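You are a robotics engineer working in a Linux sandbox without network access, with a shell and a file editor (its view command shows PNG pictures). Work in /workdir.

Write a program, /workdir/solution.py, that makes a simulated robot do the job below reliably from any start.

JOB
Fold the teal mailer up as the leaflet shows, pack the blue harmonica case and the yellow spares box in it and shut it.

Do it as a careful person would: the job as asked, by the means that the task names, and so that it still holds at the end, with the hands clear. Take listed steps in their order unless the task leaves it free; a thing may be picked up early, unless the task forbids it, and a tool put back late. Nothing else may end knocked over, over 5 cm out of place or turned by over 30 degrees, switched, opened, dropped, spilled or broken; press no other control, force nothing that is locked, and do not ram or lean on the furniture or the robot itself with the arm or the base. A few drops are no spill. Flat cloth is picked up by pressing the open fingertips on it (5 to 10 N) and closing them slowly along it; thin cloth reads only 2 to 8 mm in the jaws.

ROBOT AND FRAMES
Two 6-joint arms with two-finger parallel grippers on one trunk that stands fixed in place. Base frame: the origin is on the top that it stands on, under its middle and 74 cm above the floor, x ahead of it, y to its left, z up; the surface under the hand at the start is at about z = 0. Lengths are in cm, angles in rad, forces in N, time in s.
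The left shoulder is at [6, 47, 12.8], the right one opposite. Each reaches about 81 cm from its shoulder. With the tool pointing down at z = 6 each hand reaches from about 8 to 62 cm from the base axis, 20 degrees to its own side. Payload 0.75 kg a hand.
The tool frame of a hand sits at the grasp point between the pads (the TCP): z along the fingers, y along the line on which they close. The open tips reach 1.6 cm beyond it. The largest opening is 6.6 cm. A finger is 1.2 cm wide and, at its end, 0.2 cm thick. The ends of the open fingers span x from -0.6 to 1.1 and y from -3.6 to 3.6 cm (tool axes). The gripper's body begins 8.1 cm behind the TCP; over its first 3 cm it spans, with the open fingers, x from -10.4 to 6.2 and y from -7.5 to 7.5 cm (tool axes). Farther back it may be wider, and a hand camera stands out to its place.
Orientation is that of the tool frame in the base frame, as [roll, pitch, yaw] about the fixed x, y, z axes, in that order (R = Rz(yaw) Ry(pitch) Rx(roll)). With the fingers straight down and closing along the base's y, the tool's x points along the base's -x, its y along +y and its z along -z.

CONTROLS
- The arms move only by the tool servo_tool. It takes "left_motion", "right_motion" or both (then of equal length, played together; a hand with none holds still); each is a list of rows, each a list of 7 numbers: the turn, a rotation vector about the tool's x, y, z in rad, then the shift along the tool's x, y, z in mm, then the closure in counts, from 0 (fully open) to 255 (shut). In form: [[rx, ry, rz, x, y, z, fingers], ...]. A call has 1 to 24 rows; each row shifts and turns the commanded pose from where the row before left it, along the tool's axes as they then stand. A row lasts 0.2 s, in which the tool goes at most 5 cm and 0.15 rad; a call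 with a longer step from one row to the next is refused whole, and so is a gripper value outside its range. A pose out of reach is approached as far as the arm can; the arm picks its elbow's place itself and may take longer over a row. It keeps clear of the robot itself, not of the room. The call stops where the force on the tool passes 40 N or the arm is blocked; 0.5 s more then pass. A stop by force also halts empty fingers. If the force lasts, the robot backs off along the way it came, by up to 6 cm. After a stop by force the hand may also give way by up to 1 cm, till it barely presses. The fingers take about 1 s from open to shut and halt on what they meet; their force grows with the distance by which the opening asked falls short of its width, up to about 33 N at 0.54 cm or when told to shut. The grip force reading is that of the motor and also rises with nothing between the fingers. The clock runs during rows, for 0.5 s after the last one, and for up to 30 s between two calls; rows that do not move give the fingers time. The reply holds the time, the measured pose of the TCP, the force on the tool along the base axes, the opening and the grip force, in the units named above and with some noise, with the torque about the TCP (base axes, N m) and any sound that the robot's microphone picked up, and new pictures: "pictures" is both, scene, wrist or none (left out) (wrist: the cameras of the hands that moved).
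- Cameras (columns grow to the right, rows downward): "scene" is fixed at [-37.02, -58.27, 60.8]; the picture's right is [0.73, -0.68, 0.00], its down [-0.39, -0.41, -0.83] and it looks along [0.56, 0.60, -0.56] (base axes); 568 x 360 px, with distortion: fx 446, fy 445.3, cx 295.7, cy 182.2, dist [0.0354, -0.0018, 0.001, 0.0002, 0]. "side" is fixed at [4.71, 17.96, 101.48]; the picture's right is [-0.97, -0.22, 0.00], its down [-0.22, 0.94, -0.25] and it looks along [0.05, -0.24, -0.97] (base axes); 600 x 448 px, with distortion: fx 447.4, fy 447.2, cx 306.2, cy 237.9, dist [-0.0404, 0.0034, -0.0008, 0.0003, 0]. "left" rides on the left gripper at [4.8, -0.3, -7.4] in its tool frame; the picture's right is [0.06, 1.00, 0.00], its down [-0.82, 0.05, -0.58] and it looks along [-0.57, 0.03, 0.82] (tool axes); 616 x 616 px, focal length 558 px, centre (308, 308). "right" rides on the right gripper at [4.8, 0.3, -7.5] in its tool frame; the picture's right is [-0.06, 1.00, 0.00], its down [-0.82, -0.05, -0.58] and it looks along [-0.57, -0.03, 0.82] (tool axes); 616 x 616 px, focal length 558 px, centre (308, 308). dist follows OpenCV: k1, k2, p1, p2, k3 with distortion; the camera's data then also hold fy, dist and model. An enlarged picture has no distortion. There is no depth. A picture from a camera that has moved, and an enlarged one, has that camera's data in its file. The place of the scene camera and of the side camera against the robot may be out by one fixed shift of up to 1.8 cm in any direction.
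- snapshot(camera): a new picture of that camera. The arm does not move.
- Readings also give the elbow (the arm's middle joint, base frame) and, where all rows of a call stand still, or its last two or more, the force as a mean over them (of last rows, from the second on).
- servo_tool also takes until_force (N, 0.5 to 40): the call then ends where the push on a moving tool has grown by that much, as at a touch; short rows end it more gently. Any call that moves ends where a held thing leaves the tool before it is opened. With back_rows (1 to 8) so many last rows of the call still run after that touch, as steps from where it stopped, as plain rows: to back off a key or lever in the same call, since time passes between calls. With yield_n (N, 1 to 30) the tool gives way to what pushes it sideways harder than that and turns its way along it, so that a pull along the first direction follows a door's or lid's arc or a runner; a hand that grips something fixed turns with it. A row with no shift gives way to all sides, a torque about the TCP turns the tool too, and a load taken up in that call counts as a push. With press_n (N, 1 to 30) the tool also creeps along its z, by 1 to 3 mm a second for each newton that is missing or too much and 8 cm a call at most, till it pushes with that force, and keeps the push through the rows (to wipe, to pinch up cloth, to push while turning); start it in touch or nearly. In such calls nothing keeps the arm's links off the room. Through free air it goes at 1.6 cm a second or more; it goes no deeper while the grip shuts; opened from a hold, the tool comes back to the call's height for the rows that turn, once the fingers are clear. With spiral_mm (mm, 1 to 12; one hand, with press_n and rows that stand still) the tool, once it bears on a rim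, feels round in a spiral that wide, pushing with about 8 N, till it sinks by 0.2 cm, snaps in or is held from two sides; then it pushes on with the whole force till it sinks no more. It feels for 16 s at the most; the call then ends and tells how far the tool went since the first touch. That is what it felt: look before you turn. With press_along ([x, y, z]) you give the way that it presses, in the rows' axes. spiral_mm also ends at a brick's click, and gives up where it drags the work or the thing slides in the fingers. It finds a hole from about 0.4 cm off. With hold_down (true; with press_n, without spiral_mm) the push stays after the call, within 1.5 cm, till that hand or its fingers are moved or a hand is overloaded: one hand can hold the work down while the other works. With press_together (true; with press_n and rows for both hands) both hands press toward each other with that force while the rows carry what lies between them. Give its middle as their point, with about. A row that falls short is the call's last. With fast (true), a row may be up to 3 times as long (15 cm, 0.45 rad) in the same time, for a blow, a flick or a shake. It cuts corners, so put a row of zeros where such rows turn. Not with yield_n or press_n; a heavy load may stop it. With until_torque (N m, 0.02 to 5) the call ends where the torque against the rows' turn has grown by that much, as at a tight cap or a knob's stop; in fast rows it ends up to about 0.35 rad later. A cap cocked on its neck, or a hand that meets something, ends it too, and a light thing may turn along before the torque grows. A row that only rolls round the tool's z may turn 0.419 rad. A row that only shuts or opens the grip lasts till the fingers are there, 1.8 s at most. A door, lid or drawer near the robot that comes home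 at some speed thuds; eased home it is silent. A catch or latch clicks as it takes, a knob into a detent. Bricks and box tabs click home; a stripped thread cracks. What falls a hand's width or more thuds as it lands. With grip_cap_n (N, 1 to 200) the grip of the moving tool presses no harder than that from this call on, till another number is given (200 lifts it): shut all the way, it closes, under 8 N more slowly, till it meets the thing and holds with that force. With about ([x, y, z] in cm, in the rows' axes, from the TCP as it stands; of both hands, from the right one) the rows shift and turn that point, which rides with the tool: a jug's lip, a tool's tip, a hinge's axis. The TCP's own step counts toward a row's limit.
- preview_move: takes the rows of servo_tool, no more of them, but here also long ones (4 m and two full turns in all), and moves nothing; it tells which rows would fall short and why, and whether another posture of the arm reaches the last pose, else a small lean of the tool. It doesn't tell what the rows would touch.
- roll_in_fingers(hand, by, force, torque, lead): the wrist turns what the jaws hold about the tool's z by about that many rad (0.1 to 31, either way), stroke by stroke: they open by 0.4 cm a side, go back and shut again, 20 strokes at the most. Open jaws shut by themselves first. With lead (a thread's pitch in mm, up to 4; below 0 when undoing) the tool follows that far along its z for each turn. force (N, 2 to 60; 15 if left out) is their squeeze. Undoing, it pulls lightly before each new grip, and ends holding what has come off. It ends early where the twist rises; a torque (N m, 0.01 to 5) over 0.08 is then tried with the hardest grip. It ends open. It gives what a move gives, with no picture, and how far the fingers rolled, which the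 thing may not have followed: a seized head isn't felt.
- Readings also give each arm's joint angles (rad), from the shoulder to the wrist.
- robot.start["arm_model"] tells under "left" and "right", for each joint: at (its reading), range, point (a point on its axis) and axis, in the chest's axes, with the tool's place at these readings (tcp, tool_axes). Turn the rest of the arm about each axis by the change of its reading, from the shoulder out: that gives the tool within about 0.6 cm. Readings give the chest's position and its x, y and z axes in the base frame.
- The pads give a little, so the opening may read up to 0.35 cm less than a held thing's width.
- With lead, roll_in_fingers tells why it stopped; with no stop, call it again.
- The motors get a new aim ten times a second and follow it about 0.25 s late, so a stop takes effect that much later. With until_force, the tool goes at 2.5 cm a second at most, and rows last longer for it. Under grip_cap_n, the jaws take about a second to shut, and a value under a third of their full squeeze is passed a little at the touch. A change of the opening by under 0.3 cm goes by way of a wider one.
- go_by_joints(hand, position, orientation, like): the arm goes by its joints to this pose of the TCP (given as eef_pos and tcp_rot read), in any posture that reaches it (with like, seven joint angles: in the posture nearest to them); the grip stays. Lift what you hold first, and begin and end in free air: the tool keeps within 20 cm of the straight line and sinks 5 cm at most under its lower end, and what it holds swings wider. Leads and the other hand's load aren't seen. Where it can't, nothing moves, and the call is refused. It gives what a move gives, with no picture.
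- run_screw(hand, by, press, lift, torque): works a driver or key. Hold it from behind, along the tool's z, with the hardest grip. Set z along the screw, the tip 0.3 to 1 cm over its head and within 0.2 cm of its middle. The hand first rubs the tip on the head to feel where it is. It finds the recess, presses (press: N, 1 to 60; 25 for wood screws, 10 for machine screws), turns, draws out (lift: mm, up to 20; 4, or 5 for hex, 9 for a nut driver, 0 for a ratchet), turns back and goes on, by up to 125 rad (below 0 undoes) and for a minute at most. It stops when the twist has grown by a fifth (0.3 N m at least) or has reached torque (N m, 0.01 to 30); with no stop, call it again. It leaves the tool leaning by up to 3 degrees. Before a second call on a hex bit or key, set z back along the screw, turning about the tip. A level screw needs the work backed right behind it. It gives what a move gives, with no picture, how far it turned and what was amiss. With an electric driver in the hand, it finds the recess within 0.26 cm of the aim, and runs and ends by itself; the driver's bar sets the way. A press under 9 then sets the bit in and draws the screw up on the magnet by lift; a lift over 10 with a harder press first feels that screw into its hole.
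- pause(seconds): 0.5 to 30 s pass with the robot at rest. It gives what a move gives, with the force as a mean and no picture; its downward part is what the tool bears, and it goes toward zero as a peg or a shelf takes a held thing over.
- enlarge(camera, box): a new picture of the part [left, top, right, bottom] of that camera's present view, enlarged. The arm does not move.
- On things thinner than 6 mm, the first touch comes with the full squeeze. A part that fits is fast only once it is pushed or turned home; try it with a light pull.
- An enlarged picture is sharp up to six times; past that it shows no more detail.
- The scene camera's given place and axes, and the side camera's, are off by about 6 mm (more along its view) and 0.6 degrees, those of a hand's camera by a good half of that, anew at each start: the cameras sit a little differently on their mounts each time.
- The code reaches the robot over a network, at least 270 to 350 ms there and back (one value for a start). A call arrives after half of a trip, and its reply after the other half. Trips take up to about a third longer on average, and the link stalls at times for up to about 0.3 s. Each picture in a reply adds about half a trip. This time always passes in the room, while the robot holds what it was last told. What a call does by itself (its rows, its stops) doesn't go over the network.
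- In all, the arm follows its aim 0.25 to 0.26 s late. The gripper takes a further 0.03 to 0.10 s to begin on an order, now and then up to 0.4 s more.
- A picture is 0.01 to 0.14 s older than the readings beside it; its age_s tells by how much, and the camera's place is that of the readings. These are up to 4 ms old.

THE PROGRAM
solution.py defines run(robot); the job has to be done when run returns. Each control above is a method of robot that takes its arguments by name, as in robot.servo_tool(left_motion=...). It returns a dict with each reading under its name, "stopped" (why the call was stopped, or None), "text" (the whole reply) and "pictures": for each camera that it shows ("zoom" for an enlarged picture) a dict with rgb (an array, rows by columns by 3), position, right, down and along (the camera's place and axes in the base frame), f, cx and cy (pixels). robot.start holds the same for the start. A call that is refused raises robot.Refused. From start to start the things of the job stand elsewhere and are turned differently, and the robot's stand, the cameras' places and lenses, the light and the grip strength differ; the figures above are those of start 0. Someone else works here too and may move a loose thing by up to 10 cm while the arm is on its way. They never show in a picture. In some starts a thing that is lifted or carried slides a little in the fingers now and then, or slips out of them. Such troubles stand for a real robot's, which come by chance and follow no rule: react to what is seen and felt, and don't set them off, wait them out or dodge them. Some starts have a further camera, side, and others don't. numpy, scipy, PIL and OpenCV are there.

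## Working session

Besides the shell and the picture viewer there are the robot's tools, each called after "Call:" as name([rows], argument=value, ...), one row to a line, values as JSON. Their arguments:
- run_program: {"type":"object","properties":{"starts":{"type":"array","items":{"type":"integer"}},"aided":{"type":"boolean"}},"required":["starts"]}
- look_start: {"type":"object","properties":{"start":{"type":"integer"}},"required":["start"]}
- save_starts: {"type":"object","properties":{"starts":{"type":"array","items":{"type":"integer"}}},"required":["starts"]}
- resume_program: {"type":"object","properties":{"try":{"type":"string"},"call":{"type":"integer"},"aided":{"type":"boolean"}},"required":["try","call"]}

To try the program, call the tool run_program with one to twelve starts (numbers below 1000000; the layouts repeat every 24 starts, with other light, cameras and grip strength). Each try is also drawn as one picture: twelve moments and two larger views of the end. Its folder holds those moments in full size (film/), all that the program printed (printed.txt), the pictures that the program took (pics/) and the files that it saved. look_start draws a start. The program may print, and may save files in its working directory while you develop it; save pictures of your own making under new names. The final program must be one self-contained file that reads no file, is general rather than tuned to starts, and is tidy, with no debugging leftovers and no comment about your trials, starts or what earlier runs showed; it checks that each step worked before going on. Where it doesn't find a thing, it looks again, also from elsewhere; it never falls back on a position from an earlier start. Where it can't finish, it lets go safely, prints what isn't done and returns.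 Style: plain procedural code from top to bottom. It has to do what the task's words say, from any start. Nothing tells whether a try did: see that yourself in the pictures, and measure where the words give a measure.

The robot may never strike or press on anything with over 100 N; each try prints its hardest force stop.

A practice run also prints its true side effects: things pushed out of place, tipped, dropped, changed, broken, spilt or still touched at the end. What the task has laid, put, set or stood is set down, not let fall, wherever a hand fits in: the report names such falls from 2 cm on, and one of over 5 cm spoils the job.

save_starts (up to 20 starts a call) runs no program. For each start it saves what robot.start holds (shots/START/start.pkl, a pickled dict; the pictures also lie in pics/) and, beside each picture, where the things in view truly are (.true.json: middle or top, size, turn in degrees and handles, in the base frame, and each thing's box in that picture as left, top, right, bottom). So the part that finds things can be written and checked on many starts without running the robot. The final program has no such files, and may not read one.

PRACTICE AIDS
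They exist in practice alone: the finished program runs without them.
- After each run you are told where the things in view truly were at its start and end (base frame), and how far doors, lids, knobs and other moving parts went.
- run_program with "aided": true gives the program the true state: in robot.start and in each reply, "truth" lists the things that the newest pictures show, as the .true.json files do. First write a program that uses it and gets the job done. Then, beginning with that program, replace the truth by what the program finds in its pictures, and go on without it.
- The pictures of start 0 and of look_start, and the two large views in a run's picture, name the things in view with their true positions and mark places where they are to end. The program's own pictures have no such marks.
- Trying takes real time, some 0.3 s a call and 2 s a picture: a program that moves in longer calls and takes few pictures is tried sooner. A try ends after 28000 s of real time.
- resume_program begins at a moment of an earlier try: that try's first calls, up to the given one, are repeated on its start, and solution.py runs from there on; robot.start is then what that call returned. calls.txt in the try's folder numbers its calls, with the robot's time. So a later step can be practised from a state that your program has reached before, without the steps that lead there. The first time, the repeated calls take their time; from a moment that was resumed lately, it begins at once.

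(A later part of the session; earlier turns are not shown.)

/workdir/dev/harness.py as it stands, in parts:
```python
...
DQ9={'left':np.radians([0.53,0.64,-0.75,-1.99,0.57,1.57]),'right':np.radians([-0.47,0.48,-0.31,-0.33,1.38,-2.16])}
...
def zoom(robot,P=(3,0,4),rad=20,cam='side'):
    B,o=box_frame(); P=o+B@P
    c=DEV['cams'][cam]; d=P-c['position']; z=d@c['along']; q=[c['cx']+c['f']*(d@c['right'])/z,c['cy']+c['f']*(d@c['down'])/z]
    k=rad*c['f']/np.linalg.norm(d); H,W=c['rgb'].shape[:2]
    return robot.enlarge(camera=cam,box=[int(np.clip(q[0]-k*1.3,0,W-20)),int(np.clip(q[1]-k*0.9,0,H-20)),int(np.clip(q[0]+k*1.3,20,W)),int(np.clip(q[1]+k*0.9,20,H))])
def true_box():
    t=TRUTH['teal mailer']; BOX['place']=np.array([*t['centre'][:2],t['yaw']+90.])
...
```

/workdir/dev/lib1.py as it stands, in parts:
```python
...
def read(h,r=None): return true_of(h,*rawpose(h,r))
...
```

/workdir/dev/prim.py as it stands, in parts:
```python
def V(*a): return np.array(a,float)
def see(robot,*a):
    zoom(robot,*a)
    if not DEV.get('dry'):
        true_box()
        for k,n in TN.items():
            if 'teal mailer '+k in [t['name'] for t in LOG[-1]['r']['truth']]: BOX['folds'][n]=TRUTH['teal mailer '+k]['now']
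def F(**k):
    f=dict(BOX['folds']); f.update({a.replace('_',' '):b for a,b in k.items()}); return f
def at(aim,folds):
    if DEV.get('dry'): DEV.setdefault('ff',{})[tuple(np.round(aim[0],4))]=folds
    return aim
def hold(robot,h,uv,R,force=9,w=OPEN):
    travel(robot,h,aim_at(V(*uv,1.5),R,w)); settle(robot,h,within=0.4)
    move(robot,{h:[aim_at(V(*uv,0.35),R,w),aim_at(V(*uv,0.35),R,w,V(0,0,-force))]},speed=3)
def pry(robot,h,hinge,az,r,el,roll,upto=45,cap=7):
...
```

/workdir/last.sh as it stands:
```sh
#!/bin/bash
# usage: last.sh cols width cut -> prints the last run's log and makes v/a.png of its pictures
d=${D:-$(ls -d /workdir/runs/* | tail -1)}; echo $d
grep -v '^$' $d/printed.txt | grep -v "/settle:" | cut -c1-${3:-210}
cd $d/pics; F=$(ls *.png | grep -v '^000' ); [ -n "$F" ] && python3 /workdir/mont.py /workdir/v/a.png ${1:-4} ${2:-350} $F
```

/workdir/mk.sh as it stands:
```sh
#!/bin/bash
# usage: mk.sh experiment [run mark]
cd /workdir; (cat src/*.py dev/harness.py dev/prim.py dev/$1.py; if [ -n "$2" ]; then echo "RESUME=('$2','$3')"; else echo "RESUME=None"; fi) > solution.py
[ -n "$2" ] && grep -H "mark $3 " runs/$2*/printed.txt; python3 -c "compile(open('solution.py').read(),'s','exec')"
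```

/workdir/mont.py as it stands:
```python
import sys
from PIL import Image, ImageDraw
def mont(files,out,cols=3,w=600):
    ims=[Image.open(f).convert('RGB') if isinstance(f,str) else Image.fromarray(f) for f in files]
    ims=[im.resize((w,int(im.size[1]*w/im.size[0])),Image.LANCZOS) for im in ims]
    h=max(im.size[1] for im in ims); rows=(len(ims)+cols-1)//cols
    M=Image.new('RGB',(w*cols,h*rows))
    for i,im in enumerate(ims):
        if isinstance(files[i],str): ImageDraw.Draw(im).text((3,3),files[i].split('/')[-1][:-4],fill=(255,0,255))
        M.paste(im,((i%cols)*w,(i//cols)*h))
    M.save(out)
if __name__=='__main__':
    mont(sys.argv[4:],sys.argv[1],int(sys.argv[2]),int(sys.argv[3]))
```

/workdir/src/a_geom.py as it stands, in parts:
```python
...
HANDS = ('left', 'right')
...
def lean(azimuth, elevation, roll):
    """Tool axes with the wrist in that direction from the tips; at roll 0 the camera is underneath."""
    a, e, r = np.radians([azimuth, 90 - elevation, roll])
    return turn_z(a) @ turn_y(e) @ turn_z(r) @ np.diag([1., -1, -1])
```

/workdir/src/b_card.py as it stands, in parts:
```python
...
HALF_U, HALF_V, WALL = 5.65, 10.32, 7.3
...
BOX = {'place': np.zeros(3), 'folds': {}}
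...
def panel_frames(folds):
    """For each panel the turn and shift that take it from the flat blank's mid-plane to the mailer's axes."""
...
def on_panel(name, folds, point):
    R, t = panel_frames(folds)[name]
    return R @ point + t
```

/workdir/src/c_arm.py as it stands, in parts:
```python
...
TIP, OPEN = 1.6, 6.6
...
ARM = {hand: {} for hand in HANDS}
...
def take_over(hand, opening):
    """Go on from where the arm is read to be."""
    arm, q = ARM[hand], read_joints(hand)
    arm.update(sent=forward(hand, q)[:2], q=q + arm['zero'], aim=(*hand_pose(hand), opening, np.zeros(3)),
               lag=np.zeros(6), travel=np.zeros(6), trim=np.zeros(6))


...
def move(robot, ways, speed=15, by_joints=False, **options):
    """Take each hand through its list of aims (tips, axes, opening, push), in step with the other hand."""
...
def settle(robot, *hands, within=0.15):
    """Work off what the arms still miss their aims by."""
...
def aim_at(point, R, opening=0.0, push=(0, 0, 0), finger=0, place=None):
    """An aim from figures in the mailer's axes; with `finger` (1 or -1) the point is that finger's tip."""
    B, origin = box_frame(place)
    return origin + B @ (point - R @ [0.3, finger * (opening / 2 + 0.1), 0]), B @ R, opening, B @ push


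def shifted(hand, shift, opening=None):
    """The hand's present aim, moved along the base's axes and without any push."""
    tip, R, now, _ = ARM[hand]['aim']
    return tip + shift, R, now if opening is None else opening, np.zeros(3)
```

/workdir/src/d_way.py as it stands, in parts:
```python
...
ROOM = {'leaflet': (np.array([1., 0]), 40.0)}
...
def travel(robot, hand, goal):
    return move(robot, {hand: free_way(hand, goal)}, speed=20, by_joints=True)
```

Call:
resume_program(try="024_start9", call=142, aided=true)

```text
start 9: the program ran to its end; ended at 379 s after 23 calls; force stops 0; side effects: harp mailer left side is still touched; harp mailer left inner is still touched; picture: runs/025_start9/film.png
truly, at the start (base frame, cm): teal mailer middle [12.3, -14.1, 0.2], turned -93.0 degrees; blue harmonica case middle [12.8, 26.3, 1.8], turned -109.0 degrees; teal mailer inside top [12.7, -14.2, 0.3], turned -93.0 degrees; yellow spares box middle [6.0, 28.7, 1.3], turned -109.0 degrees; teal mailer left lid wing middle [31.2, -3.1, 0.2], turned to 0.0 degrees (shut 90.0, open 0.0); teal mailer lid middle [30.7, -15.0, 0.2], turned to -0.0 degrees (shut 90.0, open 0.0); teal mailer tuck flap middle [39.5, -15.5, 0.2], turned to -0.0 degrees (shut 90.0, open 0.0); teal mailer left back ear middle [22.0, -2.1, 0.2], turned to 0.0 degrees (shut 90.0, open 0.0); mailer leaflet middle [55.9, -16.1, 13.3], turned -106.0 degrees; teal mailer back wall middle [21.6, -14.6, 0.2], turned to -0.0 degrees (shut 90.0, open 0.0); teal mailer right lid wing middle [30.1, -26.9, 0.2], turned to 0.0 degrees (shut 90.0, open 0.0); teal mailer left outer wall middle [13.0, -0.2, 0.2], turned to -0.0 degrees (shut 90.0, open 0.0); teal mailer right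 back ear middle [20.8, -27.1, 0.2], turned to 0.0 degrees (shut 90.0, open 0.0); teal mailer left wall top middle [13.2, 3.8, 0.2], turned to 0.0 degrees (shut 90.0, open 0.0); teal mailer left inner wall middle [13.4, 7.7, 0.2], turned to 0.0 degrees (shut 90.0, open 0.0); red patch lead middle [41.2, 24.2, 0.3]
truly, at the end (base frame, cm): teal mailer middle [28.9, -16.6, 0.2], turned -91.0 degrees; blue harmonica case middle [12.8, 26.3, 1.8], turned -109.0 degrees; teal mailer inside top [29.3, -16.6, 0.3], turned -91.0 degrees; yellow spares box middle [6.0, 28.7, 1.3], turned -109.0 degrees; teal mailer left inner wall middle [29.0, -8.5, 5.0], turned to 108.8 degrees (shut 90.0, open 0.0); teal mailer left outer wall middle [29.0, -6.2, 3.8], turned to 89.3 degrees (shut 90.0, open 0.0); teal mailer left front ear middle [24.9, -6.5, 4.2], turned to 89.3 degrees (shut 90.0, open 0.0); teal mailer left wall top middle [29.0, -6.4, 7.7], turned to 39.0 degrees (shut 90.0, open 0.0); teal mailer left back ear middle [33.5, -6.6, 4.3], turned to 89.3 degrees (shut 90.0, open 0.0); teal mailer right lid wing middle [38.5, -28.6, 12.2], turned to 8.0 degrees (shut 90.0, open 0.0); teal mailer right back ear middle [33.4, -27.5, 4.3], turned to 70.1 degrees (shut 90.0, open 0.0); teal mailer front wall middle [22.3, -16.5, 3.7], turned to 75.6 degrees (shut 90.0, open 0.0); teal mailer right wall top middle [28.7, -34.6, 0.2], turned to 0.4 degrees (shut 90.0, open 0.0); teal mailer right outer wall middle [28.7, -30.6, 0.2], turned to 0.0 degrees (shut 90.0, open 0.0); teal mailer back wall middle [35.8, -16.6, 3.6], turned to 69.3 degrees (shut 90.0, open 0.0); teal mailer right inner wall middle [28.7, -38.5, 0.2], turned to 0.5 degrees (shut 90.0, open 0.0)
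truly, parts that move: teal mailer left lid wing turns from 90 (shut) to 0 (open) degrees: 0 at the start, 0 to 20.6 on the way, 20.6 at the end; teal mailer lid turns from 90 (shut) to 0 (open) degrees: -0 at the start, -0.7 to 1 on the way, -0.2 at the end; teal mailer tuck flap turns from 90 (shut) to 0 (open) degrees: -0 at the start, -0 to -0 on the way, -0 at the end; teal mailer left back ear turns from 90 (shut) to 0 (open) degrees: 0 at the start, 0 to 116.5 on the way, 89.3 at the end; teal mailer back wall turns from 90 (shut) to 0 (open) degrees: -0 at the start, -0 to 72.1 on the way, 69.3 at the end; teal mailer right lid wing turns from 90 (shut) to 0 (open) degrees: 0 at the start, -7.7 to 8.7 on the way, 8 at the end; teal mailer left outer wall turns from 90 (shut) to 0 (open) degrees: -0 at the start, -0 to 96.7 on the way, 89.3 at the end; teal mailer right back ear turns from 90 (shut) to 0 (open) degrees: 0 at the start, 0 to 70.5 on the way, 70.1 at the end
```

```bash
cd /workdir && ./last.sh 4 400 220
```

```text
/workdir/runs/025_start9
143 t=334.8 upright:574 | l -1.2 9.5 3.6 e -2 -4 -7 F -1 -3 7 w 4.28 
144 t=336.0 upright:574 | l -1.2 9.8 3.7 e -2 -2 -5 F -7 12 3 w 4.26 
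145 t=None see/zoom:445 side box[28.5, -17.8, 0.2] yaw-2 BW=69 FW=74 LBE=89 LFE=89 LIW=109 LLW=21 LOW=89 LWT=40 RBE=70 RFE=19
146 t=341.1 upright/travel:397 | r -9.4 -2.8 5.3 e -0 2 5 F -1 -10 2 w 0.00 
147 t=344.0 upright:576 | r -6.1 -2.5 6.3 e -3 5 2 F -5 2 -8 w 0.00 
148 t=None see/zoom:445 side box[30.2, -16.2, 0.2] yaw6 BW=69 FW=75 LBE=89 LFE=89 LIW=110 LLW=21 LOW=89 LWT=39 RBE=70 RFE=19
149 t=345.8 upright:577 | r -9.0 -2.7 5.4 e -0 3 2 F 0 12 -5 w 0.00 
150 t=None see/zoom:445 side box[30.2, -16.1, 0.2] yaw6 BW=69 FW=75 LBE=89 LFE=89 LIW=110 LLW=21 LOW=89 LWT=39 RBE=70 RFE=19
151 t=352.3 upright/travel:397 | r -5.1 -12.4 13.1 e -138 44 80 F -7 -8 -4 w 0.00 
152 t=358.1 upright/travel:397 | r 3.9 -14.6 11.0 e -49 17 58 F -4 1 2 w 0.00 
153 t=362.2 upright/travel:397 | r 9.3 -16.4 4.7 e 2 1 -4 F 3 -1 4 w 0.00 
154 t=365.0 upright:579 | r 9.8 -9.1 5.3 e 7 -6 3 F 9 -8 -5 w 0.00 
155 t=367.7 upright:579 | r 6.7 -9.0 6.2 e 8 -5 1 F -6 -9 6 w 0.00 
156 t=None see/zoom:445 side box[29.1, -15.7, 0.7] yaw3 tilt3 BW=69 FW=75 LBE=93 LFE=93 LIW=108 LOW=91 LWT=38 RBE=70 RLW=-8
157 t=369.6 upright:580 | l -1.1 8.6 2.5 e -2 9 -17 F 1 -4 7 w 4.31 
158 t=None see/zoom:445 side box[29.0, -15.7, 0.7] yaw3 tilt3 BW=69 FW=75 LBE=92 LFE=92 LIW=110 LOW=90 LWT=38 RBE=70 RLW=-8
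159 t=372.1 upright:581 | l -1.0 8.5 2.6 e -2 7 -17 F 3 -10 3 w 3.95 
160 t=None see/zoom:445 side box[29.1, -16.0, 0.7] yaw3 tilt3 BW=69 FW=75 LBE=90 LFE=90 LIW=112 LOW=90 LWT=38 RBE=70 RLW=-8
161 t=375.9 upright:582 | r 8.5 -16.1 5.4 e -0 4 -0 F -11 2 4 w 0.00 
162 t=None see/zoom:445 side box[29.0, -16.4, 0.7] yaw1 tilt3 BW=69 FW=76 LBE=89 LFE=89 LIW=112 LOW=89 LWT=38 RBE=70 RLW=8 ROW=3
163 t=377.8 upright:583 | l -0.9 8.5 2.9 e 2 1 -14 F 3 -7 0 w 4.09 
164 t=None see/zoom:445 side box[28.9, -16.5, 0.2] yaw0 BW=69 FW=76 LBE=89 LFE=89 LIW=108 LOW=89 LWT=39 RBE=70 RLW=8
165 t=None upright/zoom:445 scene box[28.9, -16.6, 0.2] yaw-1 BW=69 FW=76 LBE=89 LFE=89 LIW=109 LOW=89 LWT=39 RBE=70 RLW=8
=== mark upright at call 165
```

View /workdir/v/a.png

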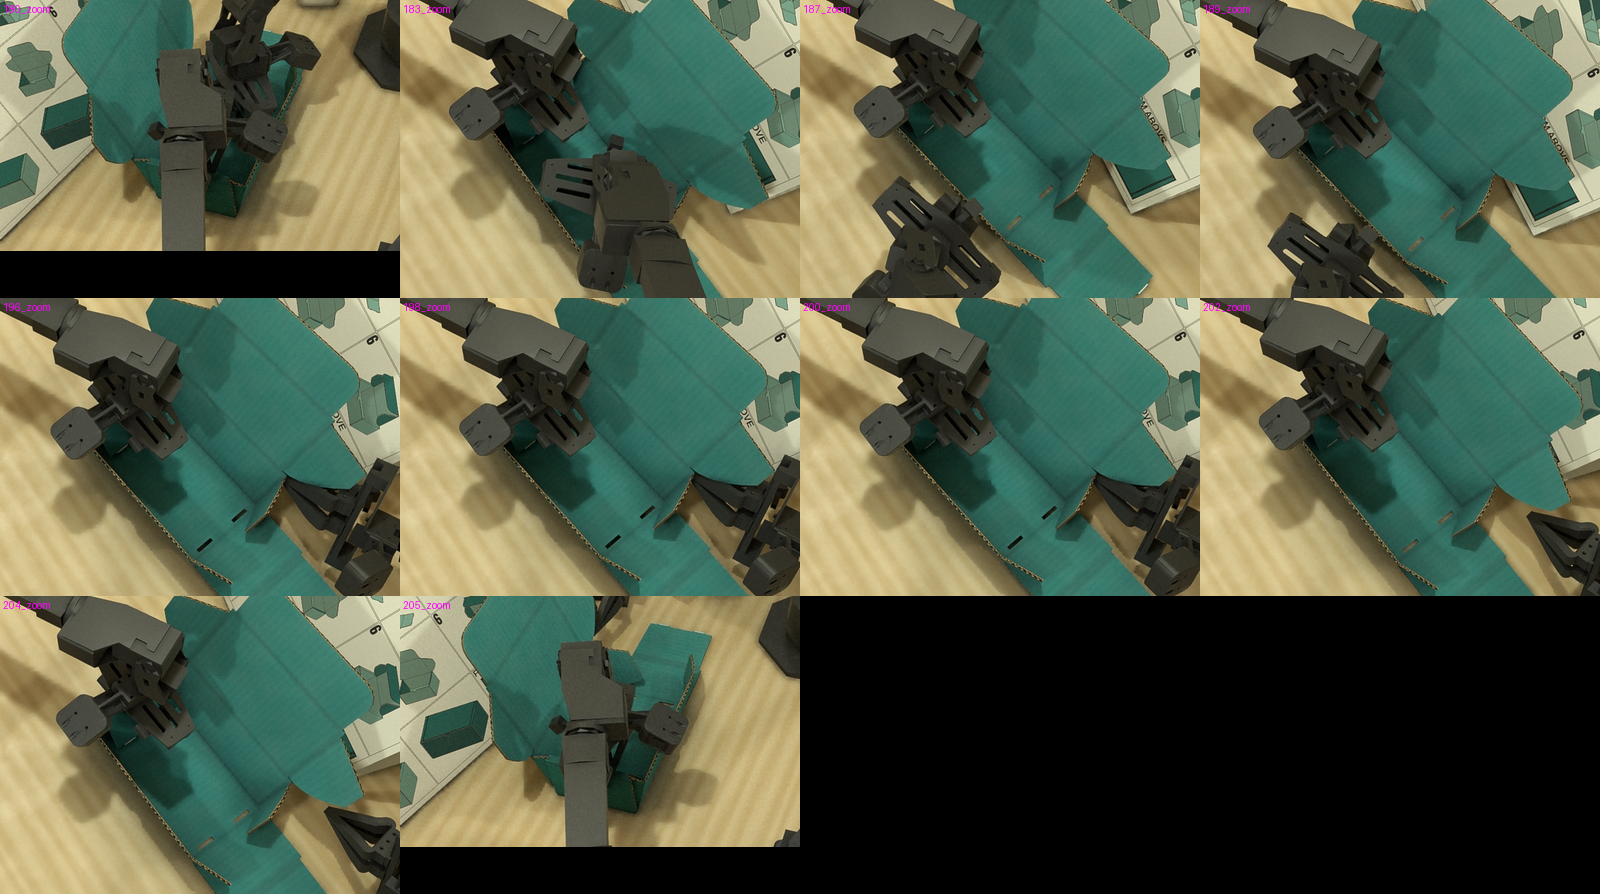

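```bash
cd /workdir && cat > dev/e10.py <<'E'
END={'back':1,'front':-1}
def setup(robot):
    true_box()
    for h in HANDS: ARM[h]['zero']=DQ9[h]; take_over(h,OPEN)
    Rh=lean(-90,80,0)
    travel(robot,'left',aim_at(V(9,17,8),lean(90,65,90),OPEN))
    hold(robot,'right',(0,0),Rh)
    BOX['place']=V(9,-16,0)
    move(robot,{'right':[aim_at(V(0,0,0.35),Rh,OPEN,V(0,0,-11))]},speed=5)
    hold(robot,'right',(9.5,-5),Rh); see(robot)
ROLL={'back':90,'front':-90}
def ear(wall,bw,e,phi,w=0,f=0,out=0):
    d=END[wall]; n=f'left {wall} ear'; folds=F(**{wall:bw,n:e}); R=panel_frames(folds)[n][0]@lean(90-d*phi,0,ROLL[wall])
    return at(aim_at(on_panel(n,folds,V(9*d,12.8,-0.25*abs(f)))-out*R[:,2],R,w,finger=f),folds)
def pinch_ear(robot,wall):
    d=END[wall]; u=9*d; E=lambda *a:ear(wall,*a)
    pry(robot,'left',(u,10),90,5.2,70,ROLL[wall],45)
    R1=lean(90,45,ROLL[wall]); f=-np.sign(R1[2,1])
    move(robot,{'left':[aim_at(V(u,16.3,3),R1,3.5,finger=f),aim_at(V(u,16.3,0.5),R1,3.5,finger=f)]},by_joints=True); settle(robot,'left')
    move(robot,{'left':[aim_at(V(u,14.2,0.5),R1,3.5,finger=f),aim_at(V(u,13.2,1.5),R1,3.5,finger=f),E(0,50,0,3.5,f),E(0,55,40,3.5,f)]},speed=3)
    move(robot,{'left':[E(0,55,40,w,f) for w in (2.5,1.5,0.6)]+[E(0,55,40)]*3},speed=3)
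def back_up(robot):
    pinch_ear(robot,'back')
    travel(robot,'right',aim_at(V(12,-19,7),lean(-60,60,0)))
    move(robot,{'left':[ear('back',b,55-b/6.5,40) for b in range(5,66,5)]},speed=4); BOX['folds']['back']=65
def overfold(robot,wall):
    d=END[wall]; n=f'left {wall} ear'; E=lambda b:np.interp(b,[65,90,110,130,150],[0,-15,-32,-45,-50]); place=BOX['place'].copy()
    move(robot,{'left':[ear(wall,x,E(x),40) for x in range(68,161,4)]},speed=5); BOX['folds'].update({wall:143,n:-40}); see(robot)
    P=lambda a,up=0,push=0:at(aim_at(on_panel(wall,{wall:a},V(d*(HALF_U+5.8),-4,-0.25))+V(0,0,up),lean(-90+d*30,65,-d*30+0),0,V(0,0,-push)),F(**{wall:a}))
    travel(robot,'right',P(BOX['folds'][wall],2))
    for a in (155,165,172):
        move(robot,{'right':[P(a,0,8)]},speed=3); zoom(robot)
    move(robot,{'right':[P(143,3)]},speed=6); travel(robot,'right',aim_at(V(0,-21,10),lean(-90,70,0))); zoom(robot)
    BOX['place']=place
    move(robot,{'left':[ear(wall,x,E(x),40) for x in range(152,99,-4)]},speed=5)
    move(robot,{'left':[ear(wall,100,-23,40,2.5)]*2+[ear(wall,100,-23,40,2.5,out=5)]},speed=5)
    BOX['folds'].update({wall:93,n:-10}); BOX['place']+=V(-1.7*d,1.1,-8*d); see(robot)
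def carry(robot):
    ROOM['leaflet']=(V(1,0),44.)
    BOX['place']=V(25.5,-18.5,1); BOX['folds'].update({'back':65,'left back ear':45})
    move(robot,{'left':[ear('back',65,45,40)]+[ear('back',65,e,40) for e in range(40,-1,-5)],'right':[shifted('right',V(0,-2,6))]},speed=8)
    overfold(robot,'back')
def front_pinch(robot):
    hold(robot,'right',(-9.5,-5),lean(-110,80,20)); see(robot)
    pinch_ear(robot,'front'); see(robot)
def front_up(robot):
    travel(robot,'right',aim_at(V(-6,-21,10),lean(-90,70,0)))
    move(robot,{'left':[ear('front',b,55-b/6.5,40) for b in range(5,66,5)]},speed=4); zoom(robot)
    move(robot,{'left':[ear('front',65,e,40) for e in range(40,-1,-5)]},speed=8); zoom(robot)
    overfold(robot,'front')
STEPS=[setup,back_up,carry,front_pinch,front_up]
E
./mk.sh e10 && timeout 500 python3 dry.py 9 -v | cut -c1-200 | tail -42
```

```text
t=40 back_up/travel:397 rq[ 8 -19 144 30 70 -126] 
t=43 back_up:520 lq[ 85 19 107 -27 22 70] l mast 2.43 cam@13/13
=== mark back_up at call 20
t=48 carry:536 lq[ 48 38 85 70 49 -75] rq[ 2 -26 137 26 85 -124] l leaflet 1.35 rail@20/20
t=54 carry/overfold:523 lq[ 73 29 93 -37 25 -56] l leaflet 1.45 rail@1/24
t=57 overfold/travel:397 rq[ 34 0 125 30 57 -74] 
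t=59 carry/overfold:527 rq[ 34 3 129 33 52 -78] 
t=60 carry/overfold:527 rq[ 35 4 130 34 50 -79] 
t=61 carry/overfold:527 rq[ 35 5 131 34 48 -80] 
t=63 carry/overfold:528 rq[ 34 -1 124 29 59 -73] 
t=66 overfold/travel:397 rq[ 1 -25 139 22 68 -98] 
t=70 carry/overfold:530 lq[ 52 35 86 58 42 -103] 
t=72 carry/overfold:531 lq[ 49 27 92 56 46 -103] 
=== mark carry at call 36
t=75 hold/travel:397 rq[ 75 -8 141 -3 37 -5] r base 0.83 rail@3/11
t=76 front_pinch/hold:479 rq[ 75 -6 142 -4 34 -5] 
t=81 pry/travel:397 lq[ 76 24 92 10 46 -117] l mast 2.54 block@18/18
t=82 pinch_ear/pry:485 lq[ 76 26 93 11 43 -118] l mast 2.54 block@1/1
t=83 pinch_ear/pry:486 lq[ 76 27 94 11 41 -118] l mast 2.54 block@1/2
t=85 pinch_ear/pry:487 lq[ 76 29 91 10 42 -117] l mast 2.54 block@1/2; arms 2.83 rail@2/2
t=86 pinch_ear/pry:488 lq[ 76 28 93 11 41 -118] l mast 2.54 block@3/5
t=91 pinch_ear/pry:489 lq[ 77 27 86 9 48 -115] l mast 2.54 block@16/19; arms 2.19 rail@19/19
t=92 pinch_ear/pry:492 lq[ 76 26 87 9 48 -116] l mast 2.54 block@1/2; arms 2.79 rail@1/2
t=98 front_pinch/pinch_ear:514 lq[ 70 19 119 88 19 162] l mast 2.66 block@2/57; arms 2.80 rail@1/57; l limit -0.00 q6@56/57
t=104 front_pinch/pinch_ear:514  
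t=107 front_pinch/pinch_ear:514  
t=111 front_pinch/pinch_ear:515 lq[ 94 28 103 -75 40 -22] l limit -0.03 q6@7/17; l -jump -6.09 @8/17; l mast -4.75 block@15/17; l q5 0.20 @12/17
t=113 front_pinch/pinch_ear:516 lq[ 94 28 106 -79 39 -18] l mast -4.71 block@2/6
=== mark front_pinch at call 53
t=116 front_up/travel:397 rq[ 16 -54 153 19 74 -71] r -elbow -2.68 @9/9; r base -2.40 body@9/9; r -jump -0.41 @8/9
t=119 front_up:543 lq[ 64 28 91 41 46 -111] l mast -4.72 block@1/13
t=122 front_up:544 lq[ 76 20 121 -5 -15 -28] l q5 0.21 @8/9; l -jump -2.68 @8/9
t=128 front_up/overfold:523 lq[ 59 38 77 -136 -63 -170] l q5 0.12 @9/24; l -jump -6.20 @15/24; l limit -0.05 q6@15/24; l card 0.00 block-left wing@21/24
t=130 overfold/travel:397 rq[ 60 -16 142 -6 29 -18] r -elbow -2.68 @1/8; r base -2.40 body@1/8; r card 0.34 rail-tuck@6/8
t=132 front_up/overfold:527 rq[ 59 -11 145 -7 21 -19] r card 0.07 rail-right wing@6/6
t=134 front_up/overfold:527 rq[ 58 -9 145 -6 19 -20] r card 0.00 rail-lid@1/2
t=135 front_up/overfold:527 rq[ 57 -7 146 -6 17 -20] r card 0.00 rail-right wing@1/2
t=137 front_up/overfold:528 rq[ 60 -18 141 -6 32 -18] r card 0.01 rail-lid@2/5
t=139 overfold/travel:397 rq[ 7 -38 147 21 68 -84] r -jump -0.41 @8/9; r -elbow -2.57 @9/9; r base 1.13 rail@8/9
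t=143 front_up/overfold:530 lq[ 73 19 114 -96 -7 102] l limit -0.05 q6@9/15; l card 0.00 block-left wing@3/15; l -jump -6.20 @10/15; l q5 0.12 @15/15
t=146 front_up/overfold:531 lq[ 71 10 120 -115 -9 120] l q5 0.13 @1/7
=== mark front_up at call 73
```

```bash
cd /workdir && python3 - <<'E'
s=open('dev/e10.py').read()
s=s[:s.index("    move(robot,{'left':[ear(wall,x,E(x),40) for x in range(152,99,-4)]}")]
s=s.replace("travel(robot,'right',aim_at(V(0,-21,10),lean(-90,70,0))); zoom(robot)","travel(robot,'right',aim_at(V(6,-21,9),lean(-60,75,0))); zoom(robot)")
s+='''    move(robot,{'left':[ear(wall,x,E(x),40) for x in range(152,91,-4)]},speed=5); zoom(robot)
    move(robot,{'left':[ear(wall,x,-10,40) for x in range(88,71,-4)]},speed=5)
    BOX['folds'].update({wall:75,n:-10}); see(robot)
def carry(robot):
    ROOM['leaflet']=(V(1,0),44.)
    BOX['place']=V(25.5,-18.5,1); BOX['folds'].update({'back':65,'left back ear':45})
    move(robot,{'left':[ear('back',65,45,40)]+[ear('back',65,e,40) for e in range(40,-1,-5)],'right':[shifted('right',V(0,-2,6))]},speed=8)
    DEV['level']=ear('back',90,-10,40); DEV['let']=[ear('back',90,-10,40,2.5)]*2+[ear('back',90,-10,40,2.5,out=5)]
    overfold(robot,'back')
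def fw(a,w=0,du=0,out=0,v=-3,phi=10,roll=-90):
    folds=F(front=a); R=panel_frames(folds)['front'][0]@lean(180+phi,0,roll)
    return at(aim_at(on_panel('front',folds,V(-HALF_U-5.3,v,0))+V(du,0,0)-out*R[:,2],R,w),folds if not w else F())
def front_pinch(robot):
    travel(robot,'right',fw(45,OPEN,-3.5)); move(robot,{'right':[fw(45,OPEN)]},speed=5); zoom(robot)
    move(robot,{'right':[fw(45,w) for w in (5,4,3,2,1,0,0,0)]},speed=5); zoom(robot)
    move(robot,{'right':[fw(50)],'left':[DEV['level']]},speed=5); BOX['folds']['back']=90; zoom(robot)
    move(robot,{'right':[fw(a) for a in range(55,96,5)]},speed=5); BOX['folds']['front']=95; zoom(robot)
    move(robot,{'left':DEV['let']},speed=5); see(robot)
def front_up(robot):
    def P(a,h=6.2,push=0,up=0):
        R=lean(240,65,120)
        return at(aim_at(on_panel('front',{'front':a},V(-HALF_U-h,8,-0.3))+V(0,0,up),R,0,V(0,0,-push)),F(front=max(a,50)))
    move(robot,{'right':[fw(70),fw(70,2.5),fw(70,2.5),fw(70,2.5,out=4)]},speed=8); BOX['folds']['front']=55; see(robot)
    hold(robot,'left',(-1,16.8),lean(90,48,0),15)
    travel(robot,'right',P(40))
    move(robot,{'right':[P(a) for a in range(45,156,5)]},speed=8); zoom(robot)
    for a in (160,170):
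        move(robot,{'right':[P(a,push=8)]},speed=3); zoom(robot)
    move(robot,{'right':[P(a) for a in range(150,74,-10)]},speed=8); BOX['folds']['front']=90; see(robot)
STEPS=[setup,back_up,carry,front_pinch,front_up]
'''
open('dev/e10.py','w').write(s)
E
./mk.sh e10 && timeout 500 python3 dry.py 9 -v | cut -c1-200 | tail -24
```

```text
t=70 carry/overfold:530 lq[ 51 35 88 64 42 -99] 
t=72 carry/overfold:531 lq[ 48 40 82 68 53 -85] l leaflet 0.49 rail@6/6
=== mark carry at call 37
t=78 front_pinch/travel:397 rq[ 112 -2 146 -56 59 -124] 
t=81 front_pinch/travel:397  
t=82 front_pinch:543 rq[ 103 -4 148 -62 55 -126] r -elbow -2.58 @4/4
t=85 front_pinch:544 rq[ 103 -4 148 -62 55 -126] r -elbow -2.58 @1/8
t=86 front_pinch:545 lq[ 53 33 92 68 37 -97] rq[ 98 -8 147 -57 51 -134] r -elbow -2.58 @1/3
t=89 front_pinch:546 rq[ 53 -8 132 13 52 135] r -elbow -2.56 @1/9; r limit -0.05 q6@4/9; r -jump -6.07 @5/9
t=91 front_pinch:547 lq[ 49 26 98 65 40 -97] 
=== mark front_pinch at call 49
t=94 front_up:552 rq[ 80 -22 140 -23 50 -180] r limit -0.08 q6@9/9; r -jump -6.02 @4/9
t=96 hold/travel:397 lq[ 62 22 111 66 19 -85] 
t=98 front_up/hold:479 lq[ 62 24 111 71 18 -90] 
t=103 front_up/travel:397 rq[ 82 0 131 -19 27 -84] r limit 0.03 q6@1/99; r base -1.45 block@55/99
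t=109 front_up/travel:397  
t=115 front_up/travel:397  
t=120 front_up/travel:397  
t=122 front_up/travel:397  
t=127 front_up:555 rq[ 63 6 124 -2 25 -116] 
t=129 front_up:557 rq[ 63 7 124 -2 24 -117] 
t=130 front_up:557 rq[ 62 9 125 -1 22 -118] 
t=133 front_up:558 rq[ 75 -2 127 -11 31 -97] 
=== mark front_up at call 66
```

```bash
cd /workdir && sed -i 's/phi=10,roll=-90/phi=10,roll=90/' dev/e10.py && ./mk.sh e10 && timeout 500 python3 dry.py 9 -v | cut -c1-200 | tail -18; ./mk.sh e10 016 back_up
```

```text
t=72 carry/overfold:531 lq[ 48 40 82 68 53 -85] l leaflet 0.49 rail@6/6
=== mark carry at call 37
t=78 front_pinch/travel:397 rq[111 -2 145 -56 59 56] 
t=79 front_pinch:543 rq[103 -3 147 -61 55 53] r -elbow -2.56 @4/4
t=82 front_pinch:544 rq[103 -3 147 -61 55 53] r -elbow -2.56 @1/8
t=83 front_pinch:545 lq[ 53 33 92 68 37 -97] rq[ 98 -7 146 -57 51 45] r -elbow -2.56 @1/3
t=86 front_pinch:546 rq[ 53 -7 130 13 52 -45] 
t=88 front_pinch:547 lq[ 49 26 98 65 40 -97] 
=== mark front_pinch at call 48
t=91 front_up:552 rq[ 81 -21 139 -23 50 1] 
t=93 hold/travel:397 lq[ 62 22 111 66 19 -85] 
t=95 front_up/hold:479 lq[ 62 24 111 71 18 -90] 
t=99 front_up/travel:397 rq[ 82 0 131 -19 27 -84] 
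t=105 front_up:555 rq[ 63 6 124 -2 25 -116] 
t=106 front_up:557 rq[ 63 7 124 -2 24 -117] 
t=107 front_up:557 rq[ 62 9 125 -1 22 -118] 
t=110 front_up:558 rq[ 75 -2 127 -11 31 -97] 
=== mark front_up at call 61
runs/016_start9/printed.txt:=== mark back_up at call 28
```

Call:
resume_program(try="016_start9", call=28, aided=true)

```text
start 9: the program ran to its end; ended at 127 s after 42 calls; force stops 2, the hardest at 42 N; side effects: harp mailer left side is still touched; picture: runs/026_start9/film.png
truly, at the start (base frame, cm): teal mailer middle [12.3, -14.1, 0.2], turned -93.0 degrees; blue harmonica case middle [12.8, 26.3, 1.8], turned -109.0 degrees; teal mailer inside top [12.7, -14.2, 0.3], turned -93.0 degrees; yellow spares box middle [6.0, 28.7, 1.3], turned -109.0 degrees; teal mailer left lid wing middle [31.2, -3.1, 0.2], turned to 0.0 degrees (shut 90.0, open 0.0); teal mailer lid middle [30.7, -15.0, 0.2], turned to -0.0 degrees (shut 90.0, open 0.0); teal mailer tuck flap middle [39.5, -15.5, 0.2], turned to -0.0 degrees (shut 90.0, open 0.0); teal mailer left back ear middle [22.0, -2.1, 0.2], turned to 0.0 degrees (shut 90.0, open 0.0); mailer leaflet middle [55.9, -16.1, 13.3], turned -106.0 degrees; teal mailer back wall middle [21.6, -14.6, 0.2], turned to -0.0 degrees (shut 90.0, open 0.0); teal mailer right lid wing middle [30.1, -26.9, 0.2], turned to 0.0 degrees (shut 90.0, open 0.0); teal mailer left outer wall middle [13.0, -0.2, 0.2], turned to -0.0 degrees (shut 90.0, open 0.0); teal mailer right back ear middle [20.8, -27.1, 0.2], turned to 0.0 degrees (shut 90.0, open 0.0); teal mailer left wall top middle [13.2, 3.8, 0.2], turned to 0.0 degrees (shut 90.0, open 0.0); teal mailer left inner wall middle [13.4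, 7.7, 0.2], turned to 0.0 degrees (shut 90.0, open 0.0); red patch lead middle [41.2, 24.2, 0.3]
truly, at the end (base frame, cm): teal mailer middle [28.1, -19.5, 0.2], turned -74.0 degrees; blue harmonica case middle [12.8, 26.3, 1.8], turned -109.0 degrees; teal mailer inside top [28.5, -19.4, 0.3], turned -74.0 degrees; yellow spares box middle [6.0, 28.7, 1.3], turned -109.0 degrees; teal mailer left wall top middle [23.2, -2.2, 0.1], turned to 1.4 degrees (shut 90.0, open 0.0); teal mailer left outer wall middle [24.3, -6.0, 0.1], turned to -0.1 degrees (shut 90.0, open 0.0); teal mailer left inner wall middle [22.2, 1.6, 0.3], turned to 1.0 degrees (shut 90.0, open 0.0); teal mailer left front ear middle [15.9, -9.9, 0.2], turned to 1.1 degrees (shut 90.0, open 0.0); teal mailer left back ear middle [31.1, -5.8, 3.6], turned to -17.5 degrees (shut 90.0, open 0.0); teal mailer front wall middle [19.1, -22.0, 0.2], turned to 0.7 degrees (shut 90.0, open 0.0); teal mailer left lid wing middle [30.9, -6.3, 12.9], turned to 0.8 degrees (shut 90.0, open 0.0); teal mailer back wall middle [33.7, -17.9, 3.8], turned to 86.8 degrees (shut 90.0, open 0.0); teal mailer lid middle [34.1, -17.8, 12.9], turned to 0.9 degrees (shut 90.0, open 0.0); teal mailer right front ear middle [22.6, -34.0, 0.2], turned to 0.3 degrees (shut 90.0, open 0.0); teal mailer tuck flap middle [34.4, -17.7, 21.7], turned to -0.0 degrees (shut 90.0, open 0.0); teal mailer right outer wall middle [31.8, -33.0, 0.2], turned to 0.1 degrees (shut 90.0, open 0.0)
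truly, parts that move: teal mailer left lid wing turns from 90 (shut) to 0 (open) degrees: 0 at the start, 0 to 0.8 on the way, 0.8 at the end; teal mailer lid turns from 90 (shut) to 0 (open) degrees: -0 at the start, -0 to 1 on the way, 0.9 at the end; teal mailer tuck flap turns from 90 (shut) to 0 (open) degrees: -0 at the start, -0 to -0 on the way, -0 at the end; teal mailer left back ear turns from 90 (shut) to 0 (open) degrees: 0 at the start, -46.6 to 44 on the way, -17.5 at the end; teal mailer back wall turns from 90 (shut) to 0 (open) degrees: -0 at the start, -0 to 150.2 on the way, 86.8 at the end; teal mailer right lid wing turns from 90 (shut) to 0 (open) degrees: 0 at the start, 0 to 0.2 on the way, 0.2 at the end; teal mailer left outer wall turns from 90 (shut) to 0 (open) degrees: -0 at the start, -0.1 to 3.8 on the way, -0.1 at the end; teal mailer right back ear turns from 90 (shut) to 0 (open) degrees: 0 at the start, -34.4 to 0.1 on the way, -14.8 at the end
```

```bash
cd /workdir && ./last.sh 5 320 200
```

```text
/workdir/runs/026_start9
29 t=52.7 carry:536 | l 7.0 12.7 3.3 e -0 -1 1 F -12 11 4 w 0.25 | r -4.2 -18.2 13.1 e 1 0 1 F 3 2 -9 w 0.00 
30 t=58.5 carry/overfold:523 | l 3.5 11.8 3.8 e 3 -0 5 F 5 -15 4 w 0.28 
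31 t=None see/zoom:445 side box[22.4, -17.7, 0.3] yaw-10 tilt2 BW=141 LBE=-44 RBE=-8
32 t=62.0 overfold/travel:397 | r 1.1 -4.1 5.9 e -2 -1 -1 F -7 -8 2 w 0.00 
33 t=64.0 carry/overfold:527 | r 0.7 -3.6 3.6 e 2 4 8 F 1 -10 31 w 0.00 
34 t=None overfold/zoom:445 side box[22.2, -17.4, 0.2] yaw-10 BW=147 LBE=-46 RBE=-21
35 t=66.0 carry/overfold:527 | r 0.7 -3.5 3.2 e 5 5 13 F -0 -0 -2 w 0.00 stops so far: 1, the hardest at 40 N stopped in row 2 (right hand): the force on the tool passed its limit at 40 N (the reading
36 t=None overfold/zoom:445 side box[21.9, -17.2, 0.2] yaw-12 BW=148 LBE=-44 RBE=-29
37 t=68.2 carry/overfold:527 | r 0.5 -3.5 3.0 e 6 5 18 F -2 -4 3 w 0.06 stops so far: 2, the hardest at 42 N stopped in row 4 (right hand): the force on the tool passed its limit at 42 N (the readings
38 t=None overfold/zoom:445 side box[21.9, -17.2, 0.2] yaw-13 BW=150 LBE=-46 RBE=-34
39 t=70.4 carry/overfold:528 | r 1.1 -3.9 6.6 e -0 1 -3 F -1 2 -10 w 0.00 stops so far: 2, the hardest at 42 N
40 t=73.0 overfold/travel:397 | r 6.1 -20.9 9.0 e 1 1 -0 F -0 1 -5 w 0.00 stops so far: 2, the hardest at 42 N
41 t=None overfold/zoom:445 side box[21.9, -17.2, 0.2] yaw-12 BW=148 LBE=-45 RBE=-28
42 t=77.8 carry/overfold:530 | l 6.4 13.0 3.4 e 1 3 -2 F 3 -3 6 w 0.22 stops so far: 2, the hardest at 42 N
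43 t=None overfold/zoom:445 side box[23.1, -16.8, 1.7] yaw-13 tilt7 BW=92 LBE=-5 LFE=2 LOW=4 LWT=3 RBE=-15 RIW=-2 ROW=-3 RWT=-2
44 t=80.4 carry/overfold:531 | l 7.2 12.9 2.9 e 0 1 -2 F -11 12 4 w 0.20 stops so far: 2, the hardest at 42 N
45 t=None see/zoom:445 side box[28.3, -19.5, 0.3] yaw16 tilt1 BW=72 LBE=-24
=== mark carry at call 45
46 t=85.7 front_pinch/travel:397 | r -12.6 -2.9 3.9 e 3 1 0 F 2 0 6 w 6.61 stops so far: 2, the hardest at 42 N
47 t=87.4 front_pinch:543 | r -9.2 -2.8 3.9 e 2 2 0 F -3 -11 2 w 6.61 stops so far: 2, the hardest at 42 N
48 t=None front_pinch/zoom:445 side box[28.3, -19.6, 0.3] yaw16 tilt1 BW=72 LBE=-24
49 t=91.5 front_pinch:544 | r -9.2 -2.7 4.0 e 2 3 1 F -3 -4 1 w 0.00 stops so far: 2, the hardest at 42 N
50 t=None front_pinch/zoom:445 side box[28.3, -19.6, 0.3] yaw16 tilt1 BW=72 LBE=-24
51 t=93.6 front_pinch:545 | l 6.9 12.5 3.1 e 1 0 -4 F 12 -13 -5 w 0.20 | r -9.0 -3.0 4.5 e 0 0 3 F -2 2 -8 w 0.00 stops so far: 2, the hardest at 42 N
52 t=None front_pinch/zoom:445 side box[28.1, -19.5, 0.8] yaw16 tilt3 BW=87 LBE=-24 LFE=3 LOW=3
53 t=96.8 front_pinch:546 | r -5.3 -2.6 5.3 e -2 4 -2 F -9 -7 -1 w 0.00 stops so far: 2, the hardest at 42 N
54 t=None front_pinch/zoom:445 side box[28.0, -19.5, 0.8] yaw16 tilt3 BW=88 LBE=-24 LOW=3 RBE=-15
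55 t=99.6 front_pinch:547 | l 8.3 16.2 6.4 e -1 3 -3 F 9 -13 -5 w 2.49 stops so far: 2, the hardest at 42 N
56 t=None see/zoom:445 side box[28.1, -19.5, 0.2] yaw16 BW=87 LBE=-18 RBE=-15
=== mark front_pinch at call 56
57 t=103.3 front_up:552 | r -8.9 -3.5 8.9 e -0 2 0 F 3 2 -11 w 2.49 stops so far: 2, the hardest at 42 N
58 t=None see/zoom:445 side box[28.1, -19.5, 0.2] yaw16 BW=87 LBE=-18
59 t=107.1 hold/travel:397 | l -0.9 17.2 1.4 e 1 4 -1 F 4 -1 5 w 6.61 stops so far: 2, the hardest at 42 N
61 t=110.1 front_up/hold:479 | l -0.9 17.0 0.6 e 1 2 2 F 6 -2 22 w 6.61 stops so far: 2, the hardest at 42 N
62 t=114.4 front_up/travel:397 | r -10.8 7.9 3.6 e -2 -1 -3 F -1 -10 4 w 0.00 stops so far: 2, the hardest at 42 N
63 t=119.8 front_up:555 | r -0.2 8.1 3.0 e -1 1 -1 F -7 -8 3 w 0.00 stops so far: 2, the hardest at 42 N
64 t=None front_up/zoom:445 side box[28.1, -19.5, 0.2] yaw16 BW=87 LBE=-18 RBE=-15
65 t=121.4 front_up:557 | r -0.3 7.8 1.8 e -3 -2 -8 F -4 -5 4 w 0.00 stops so far: 2, the hardest at 42 N
66 t=None front_up/zoom:445 side box[28.1, -19.5, 0.2] yaw16 BW=87 LBE=-18 RBE=-15
67 t=123.1 front_up:557 | r 0.2 8.0 0.9 e -2 -0 -6 F 2 2 6 w 0.00 stops so far: 2, the hardest at 42 N
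68 t=None front_up/zoom:445 side box[28.1, -19.5, 0.2] yaw16 BW=87 LBE=-18 RBE=-15
69 t=126.3 front_up:558 | r -7.0 7.9 6.3 e -0 -1 1 F 6 12 -2 w 0.00 stops so far: 2, the hardest at 42 N
70 t=None see/zoom:445 side box[28.1, -19.5, 0.2] yaw16 BW=87 LBE=-18
=== mark front_up at call 70
```

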